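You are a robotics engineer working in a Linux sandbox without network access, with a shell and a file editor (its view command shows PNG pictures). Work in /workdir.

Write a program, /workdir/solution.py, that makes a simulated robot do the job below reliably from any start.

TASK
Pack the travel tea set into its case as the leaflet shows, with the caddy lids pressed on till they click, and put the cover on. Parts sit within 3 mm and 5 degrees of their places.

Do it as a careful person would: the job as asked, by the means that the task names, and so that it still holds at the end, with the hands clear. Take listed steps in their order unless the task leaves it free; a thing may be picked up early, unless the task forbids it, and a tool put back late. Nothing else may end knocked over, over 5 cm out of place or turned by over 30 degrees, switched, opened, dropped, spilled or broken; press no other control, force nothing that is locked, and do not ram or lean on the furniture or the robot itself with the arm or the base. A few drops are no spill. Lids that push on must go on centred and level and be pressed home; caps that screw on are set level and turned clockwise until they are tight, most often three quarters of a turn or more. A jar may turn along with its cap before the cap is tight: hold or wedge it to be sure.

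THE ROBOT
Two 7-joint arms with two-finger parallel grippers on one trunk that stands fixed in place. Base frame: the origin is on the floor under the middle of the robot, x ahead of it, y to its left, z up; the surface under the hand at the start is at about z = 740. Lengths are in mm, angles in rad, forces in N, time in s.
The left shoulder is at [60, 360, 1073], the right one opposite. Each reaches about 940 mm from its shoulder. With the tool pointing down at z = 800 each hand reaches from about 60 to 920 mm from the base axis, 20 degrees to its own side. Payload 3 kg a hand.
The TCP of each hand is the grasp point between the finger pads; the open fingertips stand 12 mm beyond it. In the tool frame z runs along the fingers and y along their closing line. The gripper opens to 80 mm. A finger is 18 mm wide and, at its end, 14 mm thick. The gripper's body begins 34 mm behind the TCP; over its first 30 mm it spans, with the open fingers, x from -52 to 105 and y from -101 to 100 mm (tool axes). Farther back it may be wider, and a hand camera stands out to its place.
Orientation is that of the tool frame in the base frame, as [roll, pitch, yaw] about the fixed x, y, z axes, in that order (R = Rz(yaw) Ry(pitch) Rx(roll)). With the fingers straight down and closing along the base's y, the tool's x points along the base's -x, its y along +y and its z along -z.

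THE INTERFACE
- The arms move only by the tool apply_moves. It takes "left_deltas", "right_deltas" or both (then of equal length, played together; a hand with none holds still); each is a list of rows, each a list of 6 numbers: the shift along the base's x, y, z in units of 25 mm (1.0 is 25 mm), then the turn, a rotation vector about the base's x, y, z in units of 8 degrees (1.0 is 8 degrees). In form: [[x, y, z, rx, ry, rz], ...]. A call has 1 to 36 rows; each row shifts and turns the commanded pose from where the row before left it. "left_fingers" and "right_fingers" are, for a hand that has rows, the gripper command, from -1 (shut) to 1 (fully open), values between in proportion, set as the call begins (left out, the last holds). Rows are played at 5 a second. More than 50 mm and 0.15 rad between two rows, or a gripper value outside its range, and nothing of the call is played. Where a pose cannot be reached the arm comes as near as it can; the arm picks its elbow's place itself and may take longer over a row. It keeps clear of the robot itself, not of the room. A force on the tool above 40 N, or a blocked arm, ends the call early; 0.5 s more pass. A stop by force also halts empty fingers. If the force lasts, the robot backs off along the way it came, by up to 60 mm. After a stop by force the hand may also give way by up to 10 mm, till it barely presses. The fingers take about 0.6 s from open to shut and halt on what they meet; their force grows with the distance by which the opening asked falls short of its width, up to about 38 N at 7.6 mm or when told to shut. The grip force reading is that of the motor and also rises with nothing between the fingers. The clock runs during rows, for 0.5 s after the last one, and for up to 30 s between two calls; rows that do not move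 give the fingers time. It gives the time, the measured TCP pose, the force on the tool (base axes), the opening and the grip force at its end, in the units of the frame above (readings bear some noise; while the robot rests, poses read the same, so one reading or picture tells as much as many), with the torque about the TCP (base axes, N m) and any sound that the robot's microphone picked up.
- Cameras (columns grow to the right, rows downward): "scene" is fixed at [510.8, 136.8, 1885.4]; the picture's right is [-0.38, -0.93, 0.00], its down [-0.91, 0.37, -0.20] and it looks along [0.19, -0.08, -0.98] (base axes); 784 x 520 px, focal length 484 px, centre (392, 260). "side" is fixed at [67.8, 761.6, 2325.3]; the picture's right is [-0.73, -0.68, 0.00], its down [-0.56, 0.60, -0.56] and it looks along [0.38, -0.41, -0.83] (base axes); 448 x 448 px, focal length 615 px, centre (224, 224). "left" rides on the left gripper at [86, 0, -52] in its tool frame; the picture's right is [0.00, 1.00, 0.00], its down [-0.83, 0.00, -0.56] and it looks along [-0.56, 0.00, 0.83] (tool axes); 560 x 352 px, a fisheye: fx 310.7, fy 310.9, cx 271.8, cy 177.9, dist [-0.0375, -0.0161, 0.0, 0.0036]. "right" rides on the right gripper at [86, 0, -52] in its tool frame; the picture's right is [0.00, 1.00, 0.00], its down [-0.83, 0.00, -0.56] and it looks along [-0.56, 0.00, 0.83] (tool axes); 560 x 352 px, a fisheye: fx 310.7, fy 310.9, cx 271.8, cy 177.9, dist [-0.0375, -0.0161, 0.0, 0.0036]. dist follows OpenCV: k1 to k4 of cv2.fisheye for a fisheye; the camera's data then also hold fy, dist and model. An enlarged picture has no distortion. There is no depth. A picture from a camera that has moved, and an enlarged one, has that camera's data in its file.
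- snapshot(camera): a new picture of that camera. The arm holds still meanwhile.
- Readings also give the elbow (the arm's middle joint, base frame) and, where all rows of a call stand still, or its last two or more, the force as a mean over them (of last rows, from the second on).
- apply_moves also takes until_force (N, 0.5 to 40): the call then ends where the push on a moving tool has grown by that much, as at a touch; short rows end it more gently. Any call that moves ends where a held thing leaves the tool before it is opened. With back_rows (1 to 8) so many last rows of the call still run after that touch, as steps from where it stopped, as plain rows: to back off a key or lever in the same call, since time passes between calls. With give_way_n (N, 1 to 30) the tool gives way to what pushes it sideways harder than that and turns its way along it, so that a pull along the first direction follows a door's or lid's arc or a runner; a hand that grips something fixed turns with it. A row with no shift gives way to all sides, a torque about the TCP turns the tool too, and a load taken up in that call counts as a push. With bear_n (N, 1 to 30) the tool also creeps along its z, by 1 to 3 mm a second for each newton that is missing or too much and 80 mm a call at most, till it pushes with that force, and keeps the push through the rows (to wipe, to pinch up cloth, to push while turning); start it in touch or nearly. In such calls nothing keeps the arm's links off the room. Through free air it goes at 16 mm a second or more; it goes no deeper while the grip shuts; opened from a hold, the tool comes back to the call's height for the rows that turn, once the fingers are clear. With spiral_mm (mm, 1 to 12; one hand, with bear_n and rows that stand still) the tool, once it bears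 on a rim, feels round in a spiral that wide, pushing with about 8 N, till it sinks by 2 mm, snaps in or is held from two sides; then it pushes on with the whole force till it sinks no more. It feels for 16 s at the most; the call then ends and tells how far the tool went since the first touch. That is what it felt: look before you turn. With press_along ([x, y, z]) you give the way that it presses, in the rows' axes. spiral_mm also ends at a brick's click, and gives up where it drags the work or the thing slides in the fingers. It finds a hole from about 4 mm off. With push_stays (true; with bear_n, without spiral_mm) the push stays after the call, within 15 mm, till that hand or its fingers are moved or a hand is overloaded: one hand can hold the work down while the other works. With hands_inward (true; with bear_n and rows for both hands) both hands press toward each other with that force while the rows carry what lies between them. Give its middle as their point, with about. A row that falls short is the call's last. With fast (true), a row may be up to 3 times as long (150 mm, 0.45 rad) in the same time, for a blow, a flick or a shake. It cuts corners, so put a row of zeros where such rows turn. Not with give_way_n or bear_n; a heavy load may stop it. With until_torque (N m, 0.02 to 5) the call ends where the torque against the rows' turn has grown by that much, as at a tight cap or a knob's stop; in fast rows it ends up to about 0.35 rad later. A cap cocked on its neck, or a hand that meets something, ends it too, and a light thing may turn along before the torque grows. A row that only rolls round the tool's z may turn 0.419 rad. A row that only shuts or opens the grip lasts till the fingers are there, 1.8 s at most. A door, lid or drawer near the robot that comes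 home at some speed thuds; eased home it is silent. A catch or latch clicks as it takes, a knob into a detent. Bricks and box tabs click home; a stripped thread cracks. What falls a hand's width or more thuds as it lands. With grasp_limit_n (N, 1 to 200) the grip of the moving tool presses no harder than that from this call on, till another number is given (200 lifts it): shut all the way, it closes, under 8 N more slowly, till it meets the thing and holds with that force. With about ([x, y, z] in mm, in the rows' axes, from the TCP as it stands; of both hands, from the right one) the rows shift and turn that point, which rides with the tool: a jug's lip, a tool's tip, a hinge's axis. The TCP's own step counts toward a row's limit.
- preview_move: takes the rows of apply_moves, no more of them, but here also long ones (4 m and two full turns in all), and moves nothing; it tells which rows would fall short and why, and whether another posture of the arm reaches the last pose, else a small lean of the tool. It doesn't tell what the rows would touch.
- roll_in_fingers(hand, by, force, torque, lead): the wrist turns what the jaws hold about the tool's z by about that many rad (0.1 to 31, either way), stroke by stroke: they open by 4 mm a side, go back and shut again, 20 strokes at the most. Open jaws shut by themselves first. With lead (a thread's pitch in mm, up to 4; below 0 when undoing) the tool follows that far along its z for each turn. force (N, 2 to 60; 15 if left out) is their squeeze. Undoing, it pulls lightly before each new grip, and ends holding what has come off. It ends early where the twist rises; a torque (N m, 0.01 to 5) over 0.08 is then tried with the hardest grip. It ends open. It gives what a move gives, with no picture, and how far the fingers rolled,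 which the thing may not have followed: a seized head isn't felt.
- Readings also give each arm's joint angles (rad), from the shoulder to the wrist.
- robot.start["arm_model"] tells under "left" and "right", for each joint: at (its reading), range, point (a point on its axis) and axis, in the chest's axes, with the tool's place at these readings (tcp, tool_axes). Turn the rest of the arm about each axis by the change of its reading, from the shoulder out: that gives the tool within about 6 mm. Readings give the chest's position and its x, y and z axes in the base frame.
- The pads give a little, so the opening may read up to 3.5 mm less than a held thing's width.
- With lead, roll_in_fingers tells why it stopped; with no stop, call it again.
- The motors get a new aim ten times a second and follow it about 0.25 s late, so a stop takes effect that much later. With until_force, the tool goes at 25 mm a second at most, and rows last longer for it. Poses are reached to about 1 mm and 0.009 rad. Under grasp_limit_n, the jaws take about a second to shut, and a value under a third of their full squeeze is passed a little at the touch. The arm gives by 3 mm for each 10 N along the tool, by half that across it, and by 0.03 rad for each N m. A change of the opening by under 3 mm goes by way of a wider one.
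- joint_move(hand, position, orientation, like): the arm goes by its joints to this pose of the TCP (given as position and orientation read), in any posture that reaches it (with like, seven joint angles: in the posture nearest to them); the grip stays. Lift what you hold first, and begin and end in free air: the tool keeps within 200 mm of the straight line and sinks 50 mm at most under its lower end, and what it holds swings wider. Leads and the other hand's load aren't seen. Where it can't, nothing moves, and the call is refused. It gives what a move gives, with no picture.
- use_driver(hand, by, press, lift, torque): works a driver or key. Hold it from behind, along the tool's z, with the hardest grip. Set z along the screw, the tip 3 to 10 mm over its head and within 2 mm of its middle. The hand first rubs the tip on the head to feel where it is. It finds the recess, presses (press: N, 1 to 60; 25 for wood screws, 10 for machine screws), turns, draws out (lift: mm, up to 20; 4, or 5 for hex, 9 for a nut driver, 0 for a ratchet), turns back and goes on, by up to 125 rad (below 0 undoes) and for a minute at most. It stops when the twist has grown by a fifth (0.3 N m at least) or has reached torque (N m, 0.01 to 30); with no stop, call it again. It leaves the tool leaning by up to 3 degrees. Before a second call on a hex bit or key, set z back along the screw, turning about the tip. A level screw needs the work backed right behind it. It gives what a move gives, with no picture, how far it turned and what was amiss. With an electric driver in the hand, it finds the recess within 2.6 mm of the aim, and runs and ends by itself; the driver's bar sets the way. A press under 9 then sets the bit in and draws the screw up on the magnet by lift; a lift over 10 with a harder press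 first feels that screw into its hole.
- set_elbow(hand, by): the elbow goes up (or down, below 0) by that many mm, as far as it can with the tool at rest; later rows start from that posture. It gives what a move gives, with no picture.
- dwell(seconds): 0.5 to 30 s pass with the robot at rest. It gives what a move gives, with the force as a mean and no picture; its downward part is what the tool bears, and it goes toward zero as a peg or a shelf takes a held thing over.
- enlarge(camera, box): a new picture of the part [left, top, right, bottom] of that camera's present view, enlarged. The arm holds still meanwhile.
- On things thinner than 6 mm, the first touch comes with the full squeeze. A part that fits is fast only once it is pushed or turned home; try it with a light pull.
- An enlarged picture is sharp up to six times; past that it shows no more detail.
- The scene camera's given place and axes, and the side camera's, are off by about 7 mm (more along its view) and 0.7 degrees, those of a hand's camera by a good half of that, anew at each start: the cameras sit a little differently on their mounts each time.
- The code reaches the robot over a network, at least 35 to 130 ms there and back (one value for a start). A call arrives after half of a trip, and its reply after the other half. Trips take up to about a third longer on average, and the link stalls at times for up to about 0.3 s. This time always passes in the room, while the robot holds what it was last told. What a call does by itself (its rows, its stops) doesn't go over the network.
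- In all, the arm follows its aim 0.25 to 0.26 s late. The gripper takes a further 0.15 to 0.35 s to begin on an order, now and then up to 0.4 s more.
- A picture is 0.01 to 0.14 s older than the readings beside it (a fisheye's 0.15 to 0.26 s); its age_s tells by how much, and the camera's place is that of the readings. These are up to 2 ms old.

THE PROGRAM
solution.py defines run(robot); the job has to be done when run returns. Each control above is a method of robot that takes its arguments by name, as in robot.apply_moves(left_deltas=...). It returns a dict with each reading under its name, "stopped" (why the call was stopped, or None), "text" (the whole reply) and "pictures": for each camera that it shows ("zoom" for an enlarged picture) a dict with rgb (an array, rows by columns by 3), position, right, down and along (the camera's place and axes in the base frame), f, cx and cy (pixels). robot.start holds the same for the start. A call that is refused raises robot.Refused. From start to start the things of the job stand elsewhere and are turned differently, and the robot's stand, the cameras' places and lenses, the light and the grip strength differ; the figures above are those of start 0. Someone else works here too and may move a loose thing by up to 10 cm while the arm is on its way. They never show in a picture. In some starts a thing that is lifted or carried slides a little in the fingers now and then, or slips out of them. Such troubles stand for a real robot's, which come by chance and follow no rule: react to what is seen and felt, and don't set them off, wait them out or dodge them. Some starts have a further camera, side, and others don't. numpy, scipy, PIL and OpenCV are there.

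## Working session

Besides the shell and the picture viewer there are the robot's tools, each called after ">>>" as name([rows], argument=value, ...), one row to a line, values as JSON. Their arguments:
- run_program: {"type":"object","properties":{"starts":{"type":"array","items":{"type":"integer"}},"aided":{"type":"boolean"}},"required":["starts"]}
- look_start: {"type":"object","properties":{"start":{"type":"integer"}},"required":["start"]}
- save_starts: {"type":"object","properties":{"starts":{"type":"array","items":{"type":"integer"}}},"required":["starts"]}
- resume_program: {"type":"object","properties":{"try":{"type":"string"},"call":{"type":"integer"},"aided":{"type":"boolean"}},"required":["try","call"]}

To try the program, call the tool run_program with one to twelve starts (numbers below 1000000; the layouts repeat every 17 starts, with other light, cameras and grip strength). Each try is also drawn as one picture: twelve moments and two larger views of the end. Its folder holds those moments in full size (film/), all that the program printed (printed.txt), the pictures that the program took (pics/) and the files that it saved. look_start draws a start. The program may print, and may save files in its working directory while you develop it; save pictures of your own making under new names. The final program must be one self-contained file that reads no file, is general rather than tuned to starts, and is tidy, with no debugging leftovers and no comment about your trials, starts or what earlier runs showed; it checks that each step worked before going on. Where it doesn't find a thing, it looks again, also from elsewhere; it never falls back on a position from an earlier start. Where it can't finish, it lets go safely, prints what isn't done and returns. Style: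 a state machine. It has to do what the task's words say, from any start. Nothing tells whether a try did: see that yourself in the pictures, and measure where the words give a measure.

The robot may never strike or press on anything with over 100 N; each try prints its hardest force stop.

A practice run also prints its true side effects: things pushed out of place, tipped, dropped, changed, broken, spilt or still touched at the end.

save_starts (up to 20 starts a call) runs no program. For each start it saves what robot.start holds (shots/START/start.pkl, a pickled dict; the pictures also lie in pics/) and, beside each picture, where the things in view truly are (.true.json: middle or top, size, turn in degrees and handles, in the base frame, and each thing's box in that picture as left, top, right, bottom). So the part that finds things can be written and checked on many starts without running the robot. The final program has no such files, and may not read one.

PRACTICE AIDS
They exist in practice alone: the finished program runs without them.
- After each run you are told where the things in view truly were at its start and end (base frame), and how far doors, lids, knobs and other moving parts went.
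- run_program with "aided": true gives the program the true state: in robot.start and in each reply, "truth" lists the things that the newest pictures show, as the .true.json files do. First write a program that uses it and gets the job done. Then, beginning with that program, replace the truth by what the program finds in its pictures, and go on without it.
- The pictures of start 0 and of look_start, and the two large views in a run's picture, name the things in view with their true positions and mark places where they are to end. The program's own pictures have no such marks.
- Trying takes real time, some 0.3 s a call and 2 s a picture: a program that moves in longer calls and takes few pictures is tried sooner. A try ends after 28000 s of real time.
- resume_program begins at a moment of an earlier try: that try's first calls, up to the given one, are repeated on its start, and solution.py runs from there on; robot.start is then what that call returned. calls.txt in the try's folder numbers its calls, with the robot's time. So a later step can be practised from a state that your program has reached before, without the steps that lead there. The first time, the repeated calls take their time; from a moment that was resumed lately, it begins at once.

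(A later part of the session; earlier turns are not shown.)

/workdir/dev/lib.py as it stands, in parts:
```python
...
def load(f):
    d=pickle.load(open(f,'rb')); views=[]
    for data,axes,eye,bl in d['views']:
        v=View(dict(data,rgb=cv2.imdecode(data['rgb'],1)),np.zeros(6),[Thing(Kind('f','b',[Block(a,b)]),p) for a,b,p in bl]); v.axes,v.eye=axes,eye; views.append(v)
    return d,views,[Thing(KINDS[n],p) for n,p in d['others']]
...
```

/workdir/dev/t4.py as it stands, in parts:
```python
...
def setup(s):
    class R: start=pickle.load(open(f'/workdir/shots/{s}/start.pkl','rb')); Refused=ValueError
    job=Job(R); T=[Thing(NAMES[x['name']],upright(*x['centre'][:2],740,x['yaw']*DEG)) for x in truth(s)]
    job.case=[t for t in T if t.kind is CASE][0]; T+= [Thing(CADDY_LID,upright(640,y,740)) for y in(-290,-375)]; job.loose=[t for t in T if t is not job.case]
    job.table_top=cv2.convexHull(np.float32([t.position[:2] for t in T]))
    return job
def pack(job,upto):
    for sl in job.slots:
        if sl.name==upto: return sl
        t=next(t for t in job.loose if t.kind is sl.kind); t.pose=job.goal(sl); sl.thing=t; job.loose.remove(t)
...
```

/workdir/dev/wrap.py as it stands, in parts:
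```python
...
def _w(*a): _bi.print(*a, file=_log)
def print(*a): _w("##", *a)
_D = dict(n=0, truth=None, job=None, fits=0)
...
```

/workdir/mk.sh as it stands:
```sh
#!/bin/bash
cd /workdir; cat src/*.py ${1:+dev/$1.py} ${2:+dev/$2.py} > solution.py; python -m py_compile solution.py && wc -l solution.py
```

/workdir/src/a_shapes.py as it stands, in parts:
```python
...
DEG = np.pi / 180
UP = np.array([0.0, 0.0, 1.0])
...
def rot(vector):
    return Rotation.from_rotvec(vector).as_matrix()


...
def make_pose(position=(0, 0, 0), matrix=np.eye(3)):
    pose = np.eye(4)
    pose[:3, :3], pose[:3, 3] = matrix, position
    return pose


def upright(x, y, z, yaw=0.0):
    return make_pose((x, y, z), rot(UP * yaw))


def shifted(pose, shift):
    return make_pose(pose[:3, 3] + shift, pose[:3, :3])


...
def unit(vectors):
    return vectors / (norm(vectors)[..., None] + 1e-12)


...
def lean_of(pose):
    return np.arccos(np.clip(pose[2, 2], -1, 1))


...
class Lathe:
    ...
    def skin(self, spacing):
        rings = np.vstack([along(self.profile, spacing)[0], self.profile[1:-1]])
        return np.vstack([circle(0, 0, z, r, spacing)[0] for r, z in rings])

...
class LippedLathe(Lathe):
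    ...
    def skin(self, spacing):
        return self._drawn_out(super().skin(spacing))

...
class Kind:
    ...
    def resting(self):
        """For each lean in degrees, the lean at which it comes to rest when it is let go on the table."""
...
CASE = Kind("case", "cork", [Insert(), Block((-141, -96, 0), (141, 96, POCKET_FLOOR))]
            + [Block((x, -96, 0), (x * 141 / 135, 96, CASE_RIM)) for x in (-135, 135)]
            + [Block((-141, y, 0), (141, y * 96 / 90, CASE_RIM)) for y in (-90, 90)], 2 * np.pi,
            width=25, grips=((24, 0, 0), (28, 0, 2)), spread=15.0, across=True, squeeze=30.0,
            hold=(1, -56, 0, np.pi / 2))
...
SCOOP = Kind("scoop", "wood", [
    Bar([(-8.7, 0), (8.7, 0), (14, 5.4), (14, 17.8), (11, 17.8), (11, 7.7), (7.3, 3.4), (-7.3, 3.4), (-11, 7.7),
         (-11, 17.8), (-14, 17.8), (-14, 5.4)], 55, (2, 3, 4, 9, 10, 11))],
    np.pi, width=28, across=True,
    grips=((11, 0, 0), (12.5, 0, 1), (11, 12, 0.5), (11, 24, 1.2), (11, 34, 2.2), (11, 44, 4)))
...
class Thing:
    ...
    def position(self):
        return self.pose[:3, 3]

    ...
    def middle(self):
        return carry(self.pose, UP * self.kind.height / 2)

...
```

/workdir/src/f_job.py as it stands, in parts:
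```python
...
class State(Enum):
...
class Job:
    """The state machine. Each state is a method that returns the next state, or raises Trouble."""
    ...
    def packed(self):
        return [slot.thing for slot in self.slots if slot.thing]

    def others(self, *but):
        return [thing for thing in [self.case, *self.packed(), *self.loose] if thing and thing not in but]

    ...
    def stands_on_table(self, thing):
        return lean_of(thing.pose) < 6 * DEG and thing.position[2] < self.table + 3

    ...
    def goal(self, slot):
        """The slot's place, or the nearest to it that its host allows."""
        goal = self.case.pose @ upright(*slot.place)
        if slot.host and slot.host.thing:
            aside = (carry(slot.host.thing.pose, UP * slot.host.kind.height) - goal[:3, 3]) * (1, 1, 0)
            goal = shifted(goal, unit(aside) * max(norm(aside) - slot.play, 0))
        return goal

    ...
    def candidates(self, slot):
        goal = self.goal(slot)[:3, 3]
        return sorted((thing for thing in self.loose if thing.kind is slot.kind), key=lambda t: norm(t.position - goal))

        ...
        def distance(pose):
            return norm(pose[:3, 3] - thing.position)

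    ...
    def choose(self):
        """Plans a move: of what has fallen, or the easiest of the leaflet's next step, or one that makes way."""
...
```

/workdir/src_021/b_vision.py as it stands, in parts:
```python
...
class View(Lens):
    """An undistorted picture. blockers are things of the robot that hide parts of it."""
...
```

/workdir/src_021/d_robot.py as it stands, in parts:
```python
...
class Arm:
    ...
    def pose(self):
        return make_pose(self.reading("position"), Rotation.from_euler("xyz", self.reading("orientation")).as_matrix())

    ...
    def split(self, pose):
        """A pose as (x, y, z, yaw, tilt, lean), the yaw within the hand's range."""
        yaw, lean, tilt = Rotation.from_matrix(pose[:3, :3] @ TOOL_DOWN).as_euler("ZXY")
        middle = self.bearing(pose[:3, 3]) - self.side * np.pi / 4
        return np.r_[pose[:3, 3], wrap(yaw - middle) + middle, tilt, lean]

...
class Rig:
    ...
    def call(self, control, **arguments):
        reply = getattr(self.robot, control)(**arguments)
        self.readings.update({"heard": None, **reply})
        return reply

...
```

```bash
cd /workdir && sed -n '1,/def desc/p' dev/t4.py && cat > dev/t10.py <<'EOF'
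# random falls: can the planner right them?
exec(open('/workdir/dev/t4.py').read().split("def desc")[0])
rng=np.random.default_rng(int(sys.argv[1]))
def settle(job,u):
    l=lean_of(u.pose)
    if l>DEG:
        r=u.kind.resting[int(l/DEG)]*DEG; ax=unit(np.cross(UP,u.pose[:3,2])); m=u.middle
        u.pose=make_pose(u.position,rot(ax*(r-l))@u.pose[:3,:3]); u.pose=shifted(u.pose,(m-u.middle)*(1,1,0)); u.pose=shifted(u.pose,UP*(job.table-u.skin()[:,2].min()))
for n in range(int(sys.argv[2])):
    s=rng.integers(17); job=setup(s); slot=job.slots[rng.integers(len(job.slots)-1)]
    pack(job,slot.name); t=job.candidates(slot)[0]; home=t.position.copy(); goal=job.goal(slot)[:3,3]
    leans=sorted(set(int(x) for x in t.kind.resting if x>25 and (t.kind.resting==x).sum()>12)); lean=rng.choice(leans,p=np.array([1 if l>170 else 3 for l in leans])/sum(1 if l>170 else 3 for l in leans))
    for _ in range(200):
        p=home+(goal-home)*rng.random()**3*(1,1,0)+np.r_[rng.normal(0,25,2),0]
        t.pose=upright(*p,rng.random()*7)@make_pose(matrix=rot((0,lean*DEG,0)))@upright(0,0,-t.kind.height/2,0 if t.kind is SCOOP else rng.choice([0,np.pi/2,-np.pi/2]))
        t.pose=shifted(t.pose,UP*(job.table-t.skin()[:,2].min()))
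        if min(o.distance(t.skin()).min() for o in job.others(t))>0.5 and p[0]>615: break
    out=[]; t0=time.process_time(); start=f'{s} {t.kind.name} {lean} at{t.middle[:2].round()}'
    for k in range(8):
        try: job.patience=14; job.choose()
        except Trouble as e: out.append('FAIL'); break
        p=job.plan; p.thing.pose=p.goal; out.append(f"{p.manner.name}{'' if p.thing is t else ':'+p.thing.kind.name} {lean_of(p.goal)/DEG:.0f}"); settle(job,p.thing)
        if job.stands_on_table(t): break
    else: out.append('LOOP')
    print(start,f'{time.process_time()-t0:.0f}s','; '.join(out),flush=True)
EOF
(timeout 560 python dev/t10.py 1 30 > tmp/o1.txt 2>&1 & timeout 560 python dev/t10.py 2 30 > tmp/o2.txt 2>&1; wait); cat tmp/o1.txt tmp/o2.txt | sort -k2,3 | cut -c1-150
```

```text
# teapot picks and places per layout
exec(open('/workdir/dev/t2.py').read().split("if __name__")[0])
exec(''.join(open(f'/workdir/src/{n}.py').read() for n in('d_robot','e_plan','f_job')))
def setup(s):
    class R: start=pickle.load(open(f'/workdir/shots/{s}/start.pkl','rb')); Refused=ValueError
    job=Job(R); T=[Thing(NAMES[x['name']],upright(*x['centre'][:2],740,x['yaw']*DEG)) for x in truth(s)]
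    job.case=[t for t in T if t.kind is CASE][0]; T+= [Thing(CADDY_LID,upright(640,y,740)) for y in(-290,-375)]; job.loose=[t for t in T if t is not job.case]
    job.table_top=cv2.convexHull(np.float32([t.position[:2] for t in T]))
    return job
def pack(job,upto):
    for sl in job.slots:
        if sl.name==upto: return sl
        t=next(t for t in job.loose if t.kind is sl.kind); t.pose=job.goal(sl); sl.thing=t; job.loose.remove(t)
def desc(g):
10 blue caddy 91 at[ 714. -241.] 3s LIFT 109; LIFT 17
15 blue caddy 90 at[ 747. -365.] 18s LIFT 89; LIFT 15
3 blue caddy 90 at[ 751. -330.] 18s LIFT 133; LIFT 21
3 blue caddy 91 at[ 697. -317.] 4s LIFT 123; LIFT 21
0 caddy lid 90 at[ 639. -267.] 1s LIFT 51
0 caddy lid 91 at[ 621. -295.] 1s LIFT 41
11 caddy lid 90 at[ 697. -338.] 10s LIFT 55
12 caddy lid 91 at[ 631. -314.] 2s LIFT 41
7 caddy lid 90 at[ 659. -401.] 2s LIFT 51
8 caddy lid 90 at[ 659. -265.] 1s LIFT 41
10 cup 180 at[743. 144.] 3s LIFT 179; LIFT 95; LIFT 17
9 cup 180 at[781. 251.] 3s LIFT 95; LIFT 15
0 cup 66 at[730. 184.] 6s PUSH 66; LIFT 11
1 cup 66 at[738. 145.] 2s LIFT 15
1 cup 66 at[751. 169.] 8s PUSH 66; PUSH 67; LIFT 13
12 cup 66 at[780. 217.] 30s HOOK:cup 0; PUSH 66; PUSH 67; LIFT 15
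14 cup 66 at[644. 146.] 9s LIFT 17
14 cup 66 at[723. 114.] 1s LIFT 13
2 cup 66 at[762. 196.] 1s LIFT 15
3 cup 66 at[746. 328.] 17s PUSH 66; LIFT 15
3 cup 66 at[763. 112.] 3s FAIL
4 cup 66 at[625.  81.] 2s LIFT 15
4 cup 66 at[721. 364.] 1s LIFT 19
4 cup 66 at[754. 116.] 15s PUSH 66; LIFT 15
6 cup 66 at[753. 129.] 9s LIFT:cup 0; PUSH 66; LIFT 13
7 cup 66 at[722. 149.] 2s LIFT 15
8 cup 66 at[765. 192.] 38s PUSH 66; PUSH 67; LIFT 17
9 cup 66 at[648. 151.] 9s LIFT 17
1 cup 67 at[739. 164.] 6s PUSH 67; LIFT 17
10 cup 67 at[740. 118.] 2s LIFT 81; LIFT 13
10 cup 67 at[762. 104.] 8s LIFT:cup 0; FAIL
14 cup 67 at[730. 120.] 13s PUSH 67; LIFT 17
14 cup 67 at[751. 184.] 7s PUSH 67; LIFT 19
3 cup 67 at[714. 166.] 2s LIFT 17
7 cup 67 at[761. 149.] 11s LIFT:cup 0; FAIL
3 infuser 81 at[ 912. -347.] 8s LIFT 25
4 infuser 81 at[ 876. -333.] 2s LIFT 81; LIFT 23
7 infuser 82 at[ 901. -173.] 22s LIFT:teapot lid 0; FAIL
2 pitcher 89 at[ 813. -339.] 2s LIFT 27
6 pitcher 89 at[ 817. -336.] 3s LIFT 25
6 pitcher 90 at[ 810. -350.] 2s LIFT 25
10 red caddy 91 at[ 631. -177.] 3s LIFT 89; LIFT 15
4 red caddy 90 at[ 624. -209.] 6s LIFT 93; LIFT 19
8 red caddy 180 at[ 707. -259.] 29s LIFT 131; LIFT 15
16 scoop 180 at[ 695. -429.] 6s LIFT 177; LIFT 87; LIFT 37
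4 scoop 180 at[ 729. -500.] 4s LIFT 87; LIFT 37
6 scoop 180 at[ 649. -476.] 9s LIFT 179; LIFT 179; LIFT 179; LIFT 179; LIFT 179; LIFT 179; LIFT 179; LIFT 179; LOOP
5 strainer 51 at[ 821. -423.] 2s LIFT 31
7 strainer 51 at[ 848. -387.] 5s LIFT 31
14 teapot 115 at[ 933. -241.] 3s LIFT 91; LIFT 21
2 teapot 115 at[ 905. -205.] 16s LIFT:teapot lid 0; FAIL
14 teapot 116 at[ 899. -279.] 24s LIFT:teapot lid 0; FAIL
11 teapot 56 at[ 887. -228.] 51s PUSH 56; PUSH 55; LIFT:teapot lid 0; FAIL
6 teapot 56 at[ 932. -251.] 88s LIFT:teapot lid 0; LIFT:infuser 0; PUSH 56; LIFT:strainer 0; PUSH 55; LIFT:infuser 0; FAIL
7 teapot 56 at[ 915. -281.] 52s PUSH 56; LIFT:infuser 0; PUSH 55; LIFT:strainer 0; PUSH 55; FAIL
11 teapot 90 at[ 950. -280.] 19s LIFT:teapot lid 0; FAIL
15 teapot 91 at[ 906. -294.] 16s LIFT:teapot lid 0; LIFT:infuser 0; FAIL
7 teapot 91 at[ 868. -239.] 28s LIFT:teapot lid 0; FAIL
16 teapot lid 180 at[ 832. -263.] 2s LIFT 141; LIFT 71
6 teapot lid 138 at[ 850. -251.] 1s LIFT 67
```

```bash
cd /workdir && cat > dev/drvR.py <<'EOF'
# resume driver: /workdir/tmp/resume.json = [{"run":..., "call": n, "state": pkl name, "next": state, "stop": packed count or None, "code": ...}]
import json as _json, glob as _glob, re as _re
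def _time_of(cfg):
    for line in open(f"/workdir/runs/{cfg['run']}/log.txt"):
        m = _re.match(r"  c(\d+) t([\d.]+)", line)
        if m and int(m[1]) <= cfg["call"]: t = float(m[2])
    return t
def run(robot):
    try:
        cfg = min(_json.load(open("/workdir/tmp/resume.json")), key=lambda c: abs(_time_of(c) - robot.start["t"])); d = f"/workdir/runs/{cfg['run']}/"; _w(cfg)
        now, first = robot.start, _pickle.load(open(cfg.get("start") or d + "start.pkl", "rb")); _pickle.dump(first, open("start.pkl", "wb"))
        class R:
            start, Refused = first, robot.Refused
            def __getattr__(self, n): return getattr(robot, n)
        job = Job(R()); job.rig.readings.update(now); job.rig.call("dwell", seconds=0.5); _D["n"] += cfg.get("call", 0)
        s = _pickle.load(open(d + cfg["state"], "rb")); K = {k.name: k for k in list(globals().values()) if isinstance(k, Kind)}
        job.table, job.table_top = s["table"], s["top"]; job.rig.mounts.update(s["mounts"]); job.case = Thing(CASE, s["case"])
        job.loose = [Thing(K[n], p) for n, p in s["loose"]]
        data, mount = _pickle.load(open(sorted(_glob.glob(d + "p[0-9]*.pkl"))[1], "rb")); job.first_view = View(dict(data, rgb=cv2.imdecode(data["rgb"], 1)), mount)
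        for sl, p in zip(job.slots, s["packed"]): sl.thing = None if p is None else Thing(sl.kind, p)
        if cfg.get("more"):
            _choose, limit = Job.choose, len(job.packed()) + cfg["more"]
            Job.choose = lambda self: State.FINISH if len(self.packed()) >= limit else _choose(self)
        exec(cfg.get("code", ""), globals(), dict(job=job))
        job.run(State[cfg["next"]])
    except Exception:
        _w(_tb.format_exc()); _bi.print(_tb.format_exc()[-700:])
EOF
python - <<'EOF'
import glob,json,os,re
out=[]
for s in (18,19,20,21,22):
    run=f'021_start{s}'; log=open(f'/workdir/runs/{run}/log.txt').read()
    i=log.index('no way'); n=int(re.findall(r'  c(\d+) t',log[:i])[-1])
    f=[x for x in sorted(glob.glob(f'/workdir/runs/{run}/s*_recover.pkl')) if int(os.path.basename(x)[1:4])>=n][0]
    out.append(dict(run=run,call=int(os.path.basename(f)[1:4]),state=os.path.basename(f),next='RECOVER',more=1))
json.dump(out,open('/workdir/tmp/resume.json','w')); print(out)
EOF
./mk.sh wrap drvR; sed -n 88,92p runs/021_start18/calls.txt | cut -c1-100; grep -E '^  c(8[5-9]|9[0-2]) ' runs/021_start18/log.txt | cut -c1-60
```

```text
[{'run': '021_start18', 'call': 102, 'state': 's102_recover.pkl', 'next': 'RECOVER', 'more': 1}, {'run': '021_start19', 'call': 143, 'state': 's143_recover.pkl', 'next': 'RECOVER', 'more': 1}, {'run': '021_start20', 'call': 269, 'state': 's269_recover.pkl', 'next': 'RECOVER', 'more': 1}, {'run': '021_start21', 'call': 581, 'state': 's581_recover.pkl', 'next': 'RECOVER', 'more': 1}, {'run': '021_start22', 'call': 160, 'state': 's160_recover.pkl', 'next': 'RECOVER', 'more': 1}]
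2230 solution.py
88 227.3 s enlarge
89 227.5 s enlarge
90 227.6 s enlarge
91 246.0 s apply_moves
92 246.1 s enlarge
  c85 t226.7 r n18 d[-463.7 -305.4  134. ] -> [ 410.1 -427.4
  c91 t246.0 r n13 d[ 284.9  150.8 -121.8] -> [ 695.2 -278.8
```

>>> resume_program(try="021_start18", call=102, aided=true)

```text
start 18: the program ran to its end; ended at 7009 s after 1611 calls; force stops 0; side effects: none; picture: runs/022_start18/film.png
truly, at the start (base frame, mm): tea case middle [741.0, -70.0, 758.0], turned -90.0 degrees; small teapot middle [919.0, -213.0, 765.0], turned -64.0 degrees; tall infuser middle [903.0, -364.0, 761.0], turned -86.0 degrees; small teapot lid middle [825.0, -264.0, 753.0], turned -88.0 degrees; tea pitcher middle [821.0, -372.0, 769.0], turned -81.0 degrees; shallow strainer middle [884.0, -478.0, 753.0], turned -62.0 degrees; tasting cup middle [635.0, 171.0, 756.0], turned -90.0 degrees; tasting cup middle [663.0, 257.0, 756.0], turned -77.0 degrees; tasting cup middle [643.0, 348.0, 756.0], turned -111.0 degrees; tasting cup middle [753.0, 157.0, 756.0], turned -102.0 degrees; tasting cup middle [759.0, 231.0, 756.0], turned -95.0 degrees; tasting cup middle [761.0, 363.0, 756.0], turned -102.0 degrees; red tea caddy middle [743.0, -265.0, 769.0], turned -102.0 degrees; blue tea caddy middle [719.0, -330.0, 769.0], turned -86.0 degrees; tea scoop middle [732.0, -446.0, 749.0], turned 14.0 degrees; case cover middle [918.0, 298.0, 799.0], turned -92.0 degrees
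truly, at the end (base frame, mm): tea case middle [741.0, -70.0, 758.0], turned -90.0 degrees; small teapot middle [922.0, -213.0, 765.0], turned -87.0 degrees; tall infuser middle [903.0, -364.0, 761.0], turned -86.0 degrees; small teapot lid middle [825.0, -264.0, 753.0], turned -88.0 degrees; tea pitcher middle [821.0, -372.0, 769.0], turned -81.0 degrees; shallow strainer middle [884.0, -478.0, 753.0], turned -62.0 degrees; tasting cup middle [622.0, 179.0, 756.0], turned -83.0 degrees; tasting cup middle [663.0, 257.0, 756.0], turned -77.0 degrees; tasting cup middle [643.0, 348.0, 756.0], turned -111.0 degrees; tasting cup middle [753.0, 157.0, 756.0], turned -102.0 degrees; tasting cup middle [759.0, 231.0, 756.0], turned -95.0 degrees; tasting cup middle [761.0, 363.0, 756.0], turned -102.0 degrees; red tea caddy middle [658.0, 118.0, 769.0], turned -69.0 degrees; blue tea caddy middle [881.0, -162.0, 762.0], turned -89.0 degrees; tea scoop middle [687.0, 90.0, 773.0], turned 58.0 degrees; case cover middle [918.0, 298.0, 799.0], turned -92.0 degrees
```

>>> resume_program(try="021_start22", call=160, aided=true)

```text
start 22: the program ran to its end; ended at 414 s after 34 calls; force stops 0; side effects: none; picture: runs/023_start22/film.png
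truly, at the start (base frame, mm): tea case middle [771.0, -59.0, 758.0], turned -82.0 degrees; small teapot middle [950.0, -256.0, 765.0], turned -72.0 degrees; tall infuser middle [945.0, -415.0, 761.0], turned -71.0 degrees; small teapot lid middle [796.0, -273.0, 753.0], turned -89.0 degrees; tea pitcher middle [833.0, -365.0, 769.0], turned -111.0 degrees; shallow strainer middle [819.0, -460.0, 753.0], turned -61.0 degrees; tasting cup middle [640.0, 171.0, 756.0], turned -98.0 degrees; tasting cup middle [701.0, 247.0, 756.0], turned -87.0 degrees; tasting cup middle [626.0, 365.0, 756.0], turned -83.0 degrees; tasting cup middle [748.0, 167.0, 756.0], turned -106.0 degrees; tasting cup middle [771.0, 246.0, 756.0], turned -90.0 degrees; tasting cup middle [740.0, 346.0, 756.0], turned -65.0 degrees; red tea caddy middle [710.0, -275.0, 769.0], turned -90.0 degrees; blue tea caddy middle [744.0, -362.0, 769.0], turned -106.0 degrees; tea scoop middle [680.0, -469.0, 749.0], turned -21.0 degrees; case cover middle [912.0, 259.0, 799.0], turned -89.0 degrees
truly, at the end (base frame, mm): tea case middle [771.0, -59.0, 758.0], turned -82.0 degrees; small teapot middle [950.0, -256.0, 765.0], turned -72.0 degrees; tall infuser middle [945.0, -415.0, 761.0], turned -71.0 degrees; small teapot lid middle [796.0, -273.0, 753.0], turned -89.0 degrees; tea pitcher middle [833.0, -365.0, 769.0], turned -111.0 degrees; shallow strainer middle [819.0, -460.0, 753.0], turned -61.0 degrees; tasting cup middle [703.0, 31.0, 774.0], turned -105.0 degrees; tasting cup middle [712.0, -34.0, 774.0], turned -109.0 degrees; tasting cup middle [702.0, 31.0, 783.0], turned -113.0 degrees; tasting cup middle [736.0, 339.0, 758.0], turned -98.0 degrees; tasting cup middle [722.0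, -99.0, 775.0], turned 165.0 degrees; tasting cup middle [741.0, 388.0, 756.0], turned -75.0 degrees; red tea caddy middle [710.0, -275.0, 769.0], turned -90.0 degrees; blue tea caddy middle [744.0, -362.0, 769.0], turned -106.0 degrees; tea scoop middle [763.0, -30.0, 778.0], turned 98.0 degrees; case cover middle [912.0, 259.0, 799.0], turned -89.0 degrees
```

```bash
cd /workdir; grep -E '^##|Error|  plan |TRUTH new' runs/022_start18/log.txt | cut -c1-150 | head -50; echo; grep -vE '^  c[0-9]+ ' runs/023_start22/log.txt | cut -c1-220 | head -50
```

```text
  plan right cup at[628.7 165.4 740.3] to[663.5 -54.1 758.3] cost0.6 LIFT grasp[ 0.  0. 35.] open67.0 cpu0.5
  TRUTH new place tasting cup [663. 257. 756.]
  TRUTH new place tasting cup [643. 348. 756.]
  TRUTH new place tasting cup [753. 157. 756.]
  TRUTH new place tasting cup [759. 231. 756.]
  TRUTH new place tasting cup [761. 363. 756.]
## carry: the case is not where it was
## carry: the case is not where it was
  plan right cup at[625.  167.1 740.3] to[663.4 -54.2 758.3] cost0.5 LIFT grasp[ 0.  0. 35.] open67.0 cpu0.8
## carry: the case is not where it was
## carry: the case is not where it was
  plan right cup at[622.5 168.6 740.3] to[663.3 -54.3 758.3] cost0.5 LIFT grasp[ 0.  0. 35.] open67.0 cpu1.0
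## carry: the case is not where it was
## carry: the case is not where it was
  plan right cup at[620.4 169.5 740.3] to[663.3 -54.5 758.3] cost0.5 LIFT grasp[ 0.  0. 35.] open67.0 cpu0.5
## carry: the case is not where it was
## carry: the case is not where it was
  plan right cup at[617.1 173.1 740.3] to[663.3 -54.5 758.3] cost0.4 LIFT grasp[ 0.  0. 35.] open67.0 cpu0.6
## carry: the case is not where it was
## Not done: lower cup 3, upper cup 1, upper cup 2, upper cup 3, blue caddy, red caddy, lid of the blue caddy, lid of the red caddy, pitcher, teapot, 

{'run': '021_start22', 'call': 160, 'state': 's160_recover.pkl', 'next': 'RECOVER', 'more': 1}
RECOVER 
SURVEY 
  f001_survey_case cNone ok=True m0.98 at[771.3 -59.2 740.3] yaw-82.28 lean0.0 moved[-0.  0.  0.] [ 0. -0. -0.] free[-0.4  0.5  1.4] [ 0.3 -0.   0.1] m0.98>0.98
  teapot [ 949.8 -257.1  740.3] -72 m0.90; cover [913.  257.6 740.3] 91 m0.69; strainer [ 818.5 -461.2  740.3] -0 m0.87; pitcher [ 832.4 -365.6  740.3] -112 m0.85; infuser [ 943.7 -415.9  740.3] -0 m0.75; caddy lid [ 666
LOCATE 
CHOOSE 
  plan left cup at[628.6 364.1 740.3] to[702.6  30.4 767.3] cost1.2 LIFT grasp[ 0.  0. 37.] open67.0 cpu0.4
APPROACH upper cup 1
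  f002_approach_cup c176 ok=True m0.73 at[626.3 364.9 740.3] yaw-0.00 lean0.0 moved[-2.3  0.8  0. ] [-0. -0. -0.] free[-0.2  0.   0.5] [-0.1 -0.1  0. ] m0.73>0.82
GRASP upper cup 1
  TRUTH new place tasting cup [626. 365. 756.]
  TRUTH new place tasting cup [736. 339. 758.]
  TRUTH new place tasting cup [741. 388. 756.]
CARRY upper cup 1
  f003_carry_cup c183 ok=True m0.74 at[703.4  30.4 797.6] yaw-29.57 lean0.1 moved[ 0.3 -0.6 -1.5] [ 0.4  0.3 -0. ] free[ 0.4 -1.1 -1.5] [ 0.4  0.3 -0. ] m0.60>0.74
  f004_carry_case c183 ok=True m0.94 at[771.2 -58.9 740.3] yaw-82.26 lean0.0 moved[-0.1  0.3  0. ] [-0. -0.  0.] free[ 0.1 -0.3  0. ] [-0.2 -0.2 -0. ] m0.94>0.95
  f005_carry_cup c183 ok=True m0.68 at[703.5  30.6 758.3] yaw-7.28 lean0.0 moved[0.9 0.4 0. ] [-0.  0. -0.] free[ 0.8 -3.6  2. ] [-6.9 -1.5  0. ] m0.68>0.85
SEAT upper cup 1
## upper cup 1 short -1.4
RELEASE upper cup 1
VERIFY upper cup 1
  f006_verify_case c193 ok=True m0.94 at[770.8 -59.1 740.3] yaw-82.29 lean0.0 moved[-0.4 -0.2 -0. ] [-0. -0. -0.] free[ 0.3 -0.3 -0.3] [-0.1 -0.2  0. ] m0.94>0.94
  f007_verify_cup c193 ok=True m0.71 at[702.1  31.4 767.3] yaw-29.78 lean0.0 moved[-0.5  0.7  0. ] [-0. -0. -0.] free[-0.3  0.4  0.6] [-0.   0.1  0. ] m0.71>0.75
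## upper cup 1 [-0.9 -0.   0. ] 0.0 52.5 0.71
FINISH upper cup 1
## Not done: upper cup 2, upper cup 3, blue caddy, red caddy, lid of the blue caddy, lid of the red caddy, pitcher, teapot, strainer, infuser, teapot lid, cover
```

```bash
cd /workdir && head -c 300 runs/022_start18/log.txt; echo; wc -l runs/022_start18/log.txt; grep -E '^[A-Z_]+ ' runs/022_start18/log.txt | cut -d' ' -f1 | sort | uniq -c; ls -la --time-style=full-iso runs/022_start18/ | awk '{print $6,substr($7,1,8),$9}' | sort | sed -n '2,4p;$p'; ls -ld --time-style=full-iso runs/021_start17 runs/021_start22 runs/023_start22 tmp/o1.txt | awk '{print $6,substr($7,1,8),$9}'; awk '{print $4}' runs/022_start18/calls.txt | sort | uniq -c; grep -A45 -m1 '^LOCATE' runs/022_start18/log.txt | cut -c1-110 | head -40
```

```text
{'run': '021_start19', 'call': 143, 'state': 's143_recover.pkl', 'next': 'RECOVER', 'more': 1}
RECOVER 
SURVEY 
  c145 t302.1 r n21 d[-442.9 -312.6   92.3] -> [ 410.4 -430.  1032.9] ytl[ 0.3 -0.3  0.2] F[-0.1  0.3 -0.2] w80.1 g0.1 {'right_fingers': 1.0}  
  f001_survey_case cNone ok=False m0.00 at[7
979 runs/022_start18/log.txt
      5 APPROACH
      9 CARRY
      5 CHOOSE
      1 FINISH
      5 GRASP
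      5 LOCATE
      5 PUT_BACK
      9 RECOVER
      5 SURVEY
1970-01-01 00:00:00 calls.txt
1970-01-01 00:00:00 film.png
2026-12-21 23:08:00 solution.py
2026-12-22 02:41:52 ..
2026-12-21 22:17:47 runs/021_start17
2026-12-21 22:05:13 runs/021_start22
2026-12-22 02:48:24 runs/023_start22
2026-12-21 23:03:22 tmp/o1.txt
    933 apply_moves
      1 dwell
    770 enlarge
      9 snapshot
LOCATE 
  c152 t326.5 l n19 d[ 408.8 -336.9 -116.7] -> [818.9  92.6 916.7] ytl[23.3 -3.2 -2.3] F[ 0.   0.3 -0.2] w79.6
  c154 t330.3 l n15 d[-5.4 33.2 -2.8] -> [813.9 124.4 913.3] ytl[-33.9  -2.3  10.3] F[-0.4 -0.3 -0.6] w79.6 g0
  c156 t334.3 l n16 d[56.3 55.6  2.4] -> [869.7 181.2 914.7] ytl[-106.7   -0.1   11.9] F[-0.4  0.6 -0.9] w79.6
  c158 t348.3 l n27 d[-118.6   -8.5    4.6] -> [751.8 172.2 919.3] ytl[28.  0. -0.] F[ 0.7  0.9 -0.7] w79.6 g0
  c160 t352.3 l n16 d[25.1 26.4  8.6] -> [775.6 198.7 928.3] ytl[-31.5  13.1   5.2] F[ 0.1 -0.2  0.1] w79.6 g0
  c162 t356.7 l n18 d[41.3 61.1 -9. ] -> [817.7 259.9 917.5] ytl[-101.8   -0.1    0.1] F[ 0.2  0.2 -0.3] w79.6
  c164 t370.9 l n25 d[ 18.2 -34.4   1.8] -> [835.8 225.8 920.7] ytl[32.7  0.  -0. ] F[-0.4 -0.8  1. ] w79.6 g0
  c166 t374.7 l n15 d[-11.3  32.1  -2.1] -> [824.3 258.2 919.2] ytl[-24.5   1.6   9.6] F[0.  0.  1.2] w79.6 g0
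  c168 t378.7 l n16 d[47.  62.6 -1.5] -> [871.6 320.  917.4] ytl[-97.2  -0.4   8. ] F[-0.2 -0.3  0. ] w79.6 g0
  c170 t393.4 l n19 d[-461.5  110.   115.6] -> [ 410.   429.4 1032.8] ytl[ 0.1  0.1 -0.2] F[ 0.3  0.  -0.6] w7
  c171 t396.9 r n14 d[ 312.1  179.8 -104.6] -> [ 721.8 -250.1  928.6] ytl[-33.8  -0.1  -0. ] F[ 0.1 -0.7  0.9]
  c173 t401.1 r n17 d[ 47.8 -25.8  10.4] -> [ 770.8 -275.7  938.3] ytl[26.  20.7 -2.6] F[-0.2  0.5 -0.4] w80.1
  c175 t405.7 r n19 d[  8.3 -67.8  -9.9] -> [ 778.6 -343.6  928.7] ytl[96.2 -0.3 -0.3] F[-0.5  0.   0.5] w80.1
  c177 t434.6 r n27 d[-228.   -54.7   -3.8] -> [ 549.3 -398.6  924.9] ytl[-49.1  -0.1   0.1] F[-0.3  0.4 -0.2]
  c179 t439.0 r n18 d[ 63.7 -40.7   9.2] -> [ 614.3 -439.1  934.9] ytl[11.1 28.4 -0.2] F[-0.4 -0.3 -0.2] w80.1
  c181 t443.6 r n19 d[-33.6 -64.2 -10. ] -> [ 579.5 -501.6  924.4] ytl[81.  0.  0.] F[ 0.3  0.2 -0.1] w80.1 g0
  c183 t458.3 r n15 d[-169.4   71.6  108.6] -> [ 411.1 -431.4 1031.8] ytl[-0.2 -0.2  0.1] F[-1.  -0.8  0.4] w8
  c184 t462.8 l n19 d[ 443.6 -279.4 -122.4] -> [852.9 148.8 911.4] ytl[27.3 -9.1 -7.7] F[-0.4  0.  -0.8] w79.6
  c186 t466.8 l n16 d[ 5.6 33.6 -1.4] -> [859.2 183.6 908.8] ytl[-28.1  -6.2  11.7] F[ 0.2 -0.3 -0.6] w79.6 g0
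  c188 t471.2 l n18 d[41.8 59.9  1.2] -> [901.9 243.4 911. ] ytl[-102.1   -0.1   19.9] F[-0.3  0.3  0. ] w79.6
  c190 t485.8 l n21 d[-491.8  186.6  122. ] -> [ 409.6  430.2 1032.9] ytl[-0.  -0.3  0. ] F[ 0.4 -0.4 -0.4] w7
  c191 t488.5 r n10 d[ 141.7  130.2 -116. ] -> [ 553.1 -299.9  915.4] ytl[-37.4  -0.1  -0.1] F[ 0.5  0.2 -0.3]
  c193 t492.9 r n18 d[ 69.1 -28.6   9.9] -> [ 621.3 -329.4  926.3] ytl[22. 28.  0.] F[ 0.8 -0.5 -0.1] w80.1 g0
  c195 t497.5 r n19 d[-18.2 -68.2 -10.2] -> [ 604.2 -397.6  916.4] ytl[92.5  0.1 -0.1] F[ 0.   0.  -0.7] w80.1
  c197 t513.2 r n24 d[130.8 168.6  26.9] -> [ 734.9 -229.2  942.8] ytl[-32.3  -0.2   0. ] F[0.4 0.  0.7] w80.1
  c199 t517.5 r n17 d[ 35.8 -25.9  10.5] -> [ 770.6 -255.   952.7] ytl[27.5 16.8 -4.1] F[ 0.5  0.6 -0.6] w80.1
  c201 t521.9 r n18 d[ 23.5 -65.8  -9.4] -> [ 793.8 -321.4  943.8] ytl[97.8 -0.1  0. ] F[ 0.4 -0.5 -0.3] w80.1
  c203 t535.2 r n26 d[-245.9    9.2   -0.5] -> [ 547.3 -312.   944.2] ytl[-38.9   0.    0.3] F[0.5 0.6 0.6] w8
  c205 t539.6 r n18 d[ 69.2 -29.6   8.3] -> [ 617.7 -341.3  951.3] ytl[21.  28.1 -0.3] F[ 0.3 -0.3 -0.2] w80.1
  c207 t544.2 r n19 d[-21.8 -68.9  -8. ] -> [ 596.1 -410.   943.6] ytl[91.1  0.  -0. ] F[-0.5  0.1  0.1] w80.1
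  c209 t555.6 r n16 d[-186.   -20.    89.4] -> [ 411.2 -429.7 1033.9] ytl[-0.  -0.4  0.2] F[0.  0.5 0. ] w80.1
  c210 t560.1 l n19 d[ 439.2 -288.2 -102.9] -> [847.4 142.1 929.4] ytl[26.6 -9.4 -7.5] F[ 1.5 -0.2  0.6] w79.6
  c212 t564.1 l n16 d[ 4.3 30.7  3.1] -> [853.2 172.  932.9] ytl[-29.2  -6.4  11.4] F[-0.4  0.1  0.7] w79.6 g0
  c214 t568.5 l n18 d[40.5 61.2  0.6] -> [893.2 234.2 932.9] ytl[-102.5    0.1   20.2] F[0.  0.4 0.1] w79.6 g0
  c216 t581.9 l n21 d[-483.1  195.8  100.1] -> [ 410.1  429.3 1032.8] ytl[-0.3 -0.5 -0.1] F[ 0.   0.3 -0.4] w7
  c217 t585.5 r n15 d[323.9 200.8 -90.6] -> [ 732.2 -227.4  942.2] ytl[-32.2  -0.1  -0.3] F[-0.2 -0.3 -0.7] w8
  c219 t589.5 r n16 d[ 38.5 -27.7  11.1] -> [ 773.1 -256.5  954.6] ytl[27.5 17.2 -4. ] F[ 0.3  0.6 -0.6] w80.1
  c221 t593.9 r n18 d[ 21.  -64.3 -11.3] -> [ 794.3 -321.7  943.5] ytl[97.7 -0.2  0. ] F[0.1 0.2 0.4] w80.1 g0
  c223 t606.6 r n26 d[-246.4    9.5   -0.2] -> [ 548.  -311.9  943.3] ytl[-39.   -0.    0.2] F[ 0.7  0.2 -0.2]
```

```bash
cd /workdir && sed -n 4,16p runs/023_start22/log.txt | cut -c1-600; ls runs/023_start22/*.pkl runs/023_start22/pics | tr '\n' ' ' | cut -c1-900
```

```text
  c162 t345.2 l n20 d[-300.7  246.    82.6] -> [ 410.   431.3 1031.9] ytl[-0.1  0.1 -0.3] F[0.6 0.1 0.3] w80.5 g0.0 {'left_fingers': 1.0}  
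  f001_survey_case cNone ok=True m0.98 at[771.3 -59.2 740.3] yaw-82.28 lean0.0 moved[-0.  0.  0.] [ 0. -0. -0.] free[-0.4  0.5  1.4] [ 0.3 -0.   0.1] m0.98>0.98
  teapot [ 949.8 -257.1  740.3] -72 m0.90; cover [913.  257.6 740.3] 91 m0.69; strainer [ 818.5 -461.2  740.3] -0 m0.87; pitcher [ 832.4 -365.6  740.3] -112 m0.85; infuser [ 943.7 -415.9  740.3] -0 m0.75; caddy lid [ 666.4 -386.4  740.3] -0 m0.89; red caddy [ 710.1 -275.1  740.3] 0 m0.75; blue caddy [ 743.4 -362.3  740.3] 0 m0.71; cup [628.6 364.1 740.3] -0 m0.78; caddy lid [ 640.  -289.   740.3] 0 m0.70; cup [742.6 386.5 740.3] -0 m0.72; cup [737.6 335.9 740.3] -0 m0.71; teapot lid [ 795.5 -274.   740.3] 0 m0.74
LOCATE 
  c169 t366.7 l n13 d[ 288.   -85.3 -112.6] -> [697.3 344.8 920.7] ytl[42.2 -0.1  0.2] F[-0.3  0.7  0. ] w80.5 g0.0 {'left_fingers': 1.0}  
  c171 t370.7 l n17 d[55.5 34.1  8.9] -> [752.5 378.6 929.6] ytl[-17.9  24.2   1.3] F[-0.1  0.3 -0.1] w80.5 g0.0 {'left_fingers': 1.0}  
  c173 t375.2 l n19 d[-12.2  68.1 -10.3] -> [740.5 447.4 919.7] ytl[-87.7  -0.1   0. ] F[-0.5  0.4  1. ] w80.5 g0.0 {'left_fingers': 1.0}  
CHOOSE 
  plan left cup at[628.6 364.1 740.3] to[702.6  30.4 767.3] cost1.2 LIFT grasp[ 0.  0. 37.] open67.0 cpu0.4
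APPROACH upper cup 1
  c175 t387.1 l n13 d[-111.9  -83.3 -102.4] -> [628.4 363.6 816.3] ytl[-30.1   0.2  -0.1] F[0.  0.  0.4] w67.1 g0.0 {'left_fingers': 0.675}  
  f002_approach_cup c176 ok=True m0.73 at[626.3 364.9 740.3] yaw-0.00 lean0.0 moved[-2.3  0.8  0. ] [-0. -0. -0.] free[-0.2  0.   0.5] [-0.1 -0.1  0. ] m0.73>0.82
GRASP upper cup 1
runs/023_start22/f001_survey_case.pkl runs/023_start22/f002_approach_cup.pkl runs/023_start22/f003_carry_cup.pkl runs/023_start22/f004_carry_case.pkl runs/023_start22/f005_carry_cup.pkl runs/023_start22/f006_verify_case.pkl runs/023_start22/f007_verify_cup.pkl runs/023_start22/p168.pkl runs/023_start22/s161_recover.pkl runs/023_start22/s161_survey.pkl runs/023_start22/s193_verify.pkl runs/023_start22/start.pkl  runs/023_start22/pics: 188_zoom.json 188_zoom.png 191_zoom.json 191_zoom.png 192_zoom.json 192_zoom.png 193_zoom.json 193_zoom.png 194_zoom.json 194_zoom.png 195_zoom.json 195_zoom.png 196_zoom.json 196_zoom.png 199_zoom.json 199_zoom.png 201_zoom.json 201_zoom.png 203_zoom.json 203_zoom.png 206_zoom.json 206_zoom.png 207_scene.json 207_scene.png 213_zoom.json 213_zoom.png 224_zoom.json 224_zoom.png 
```

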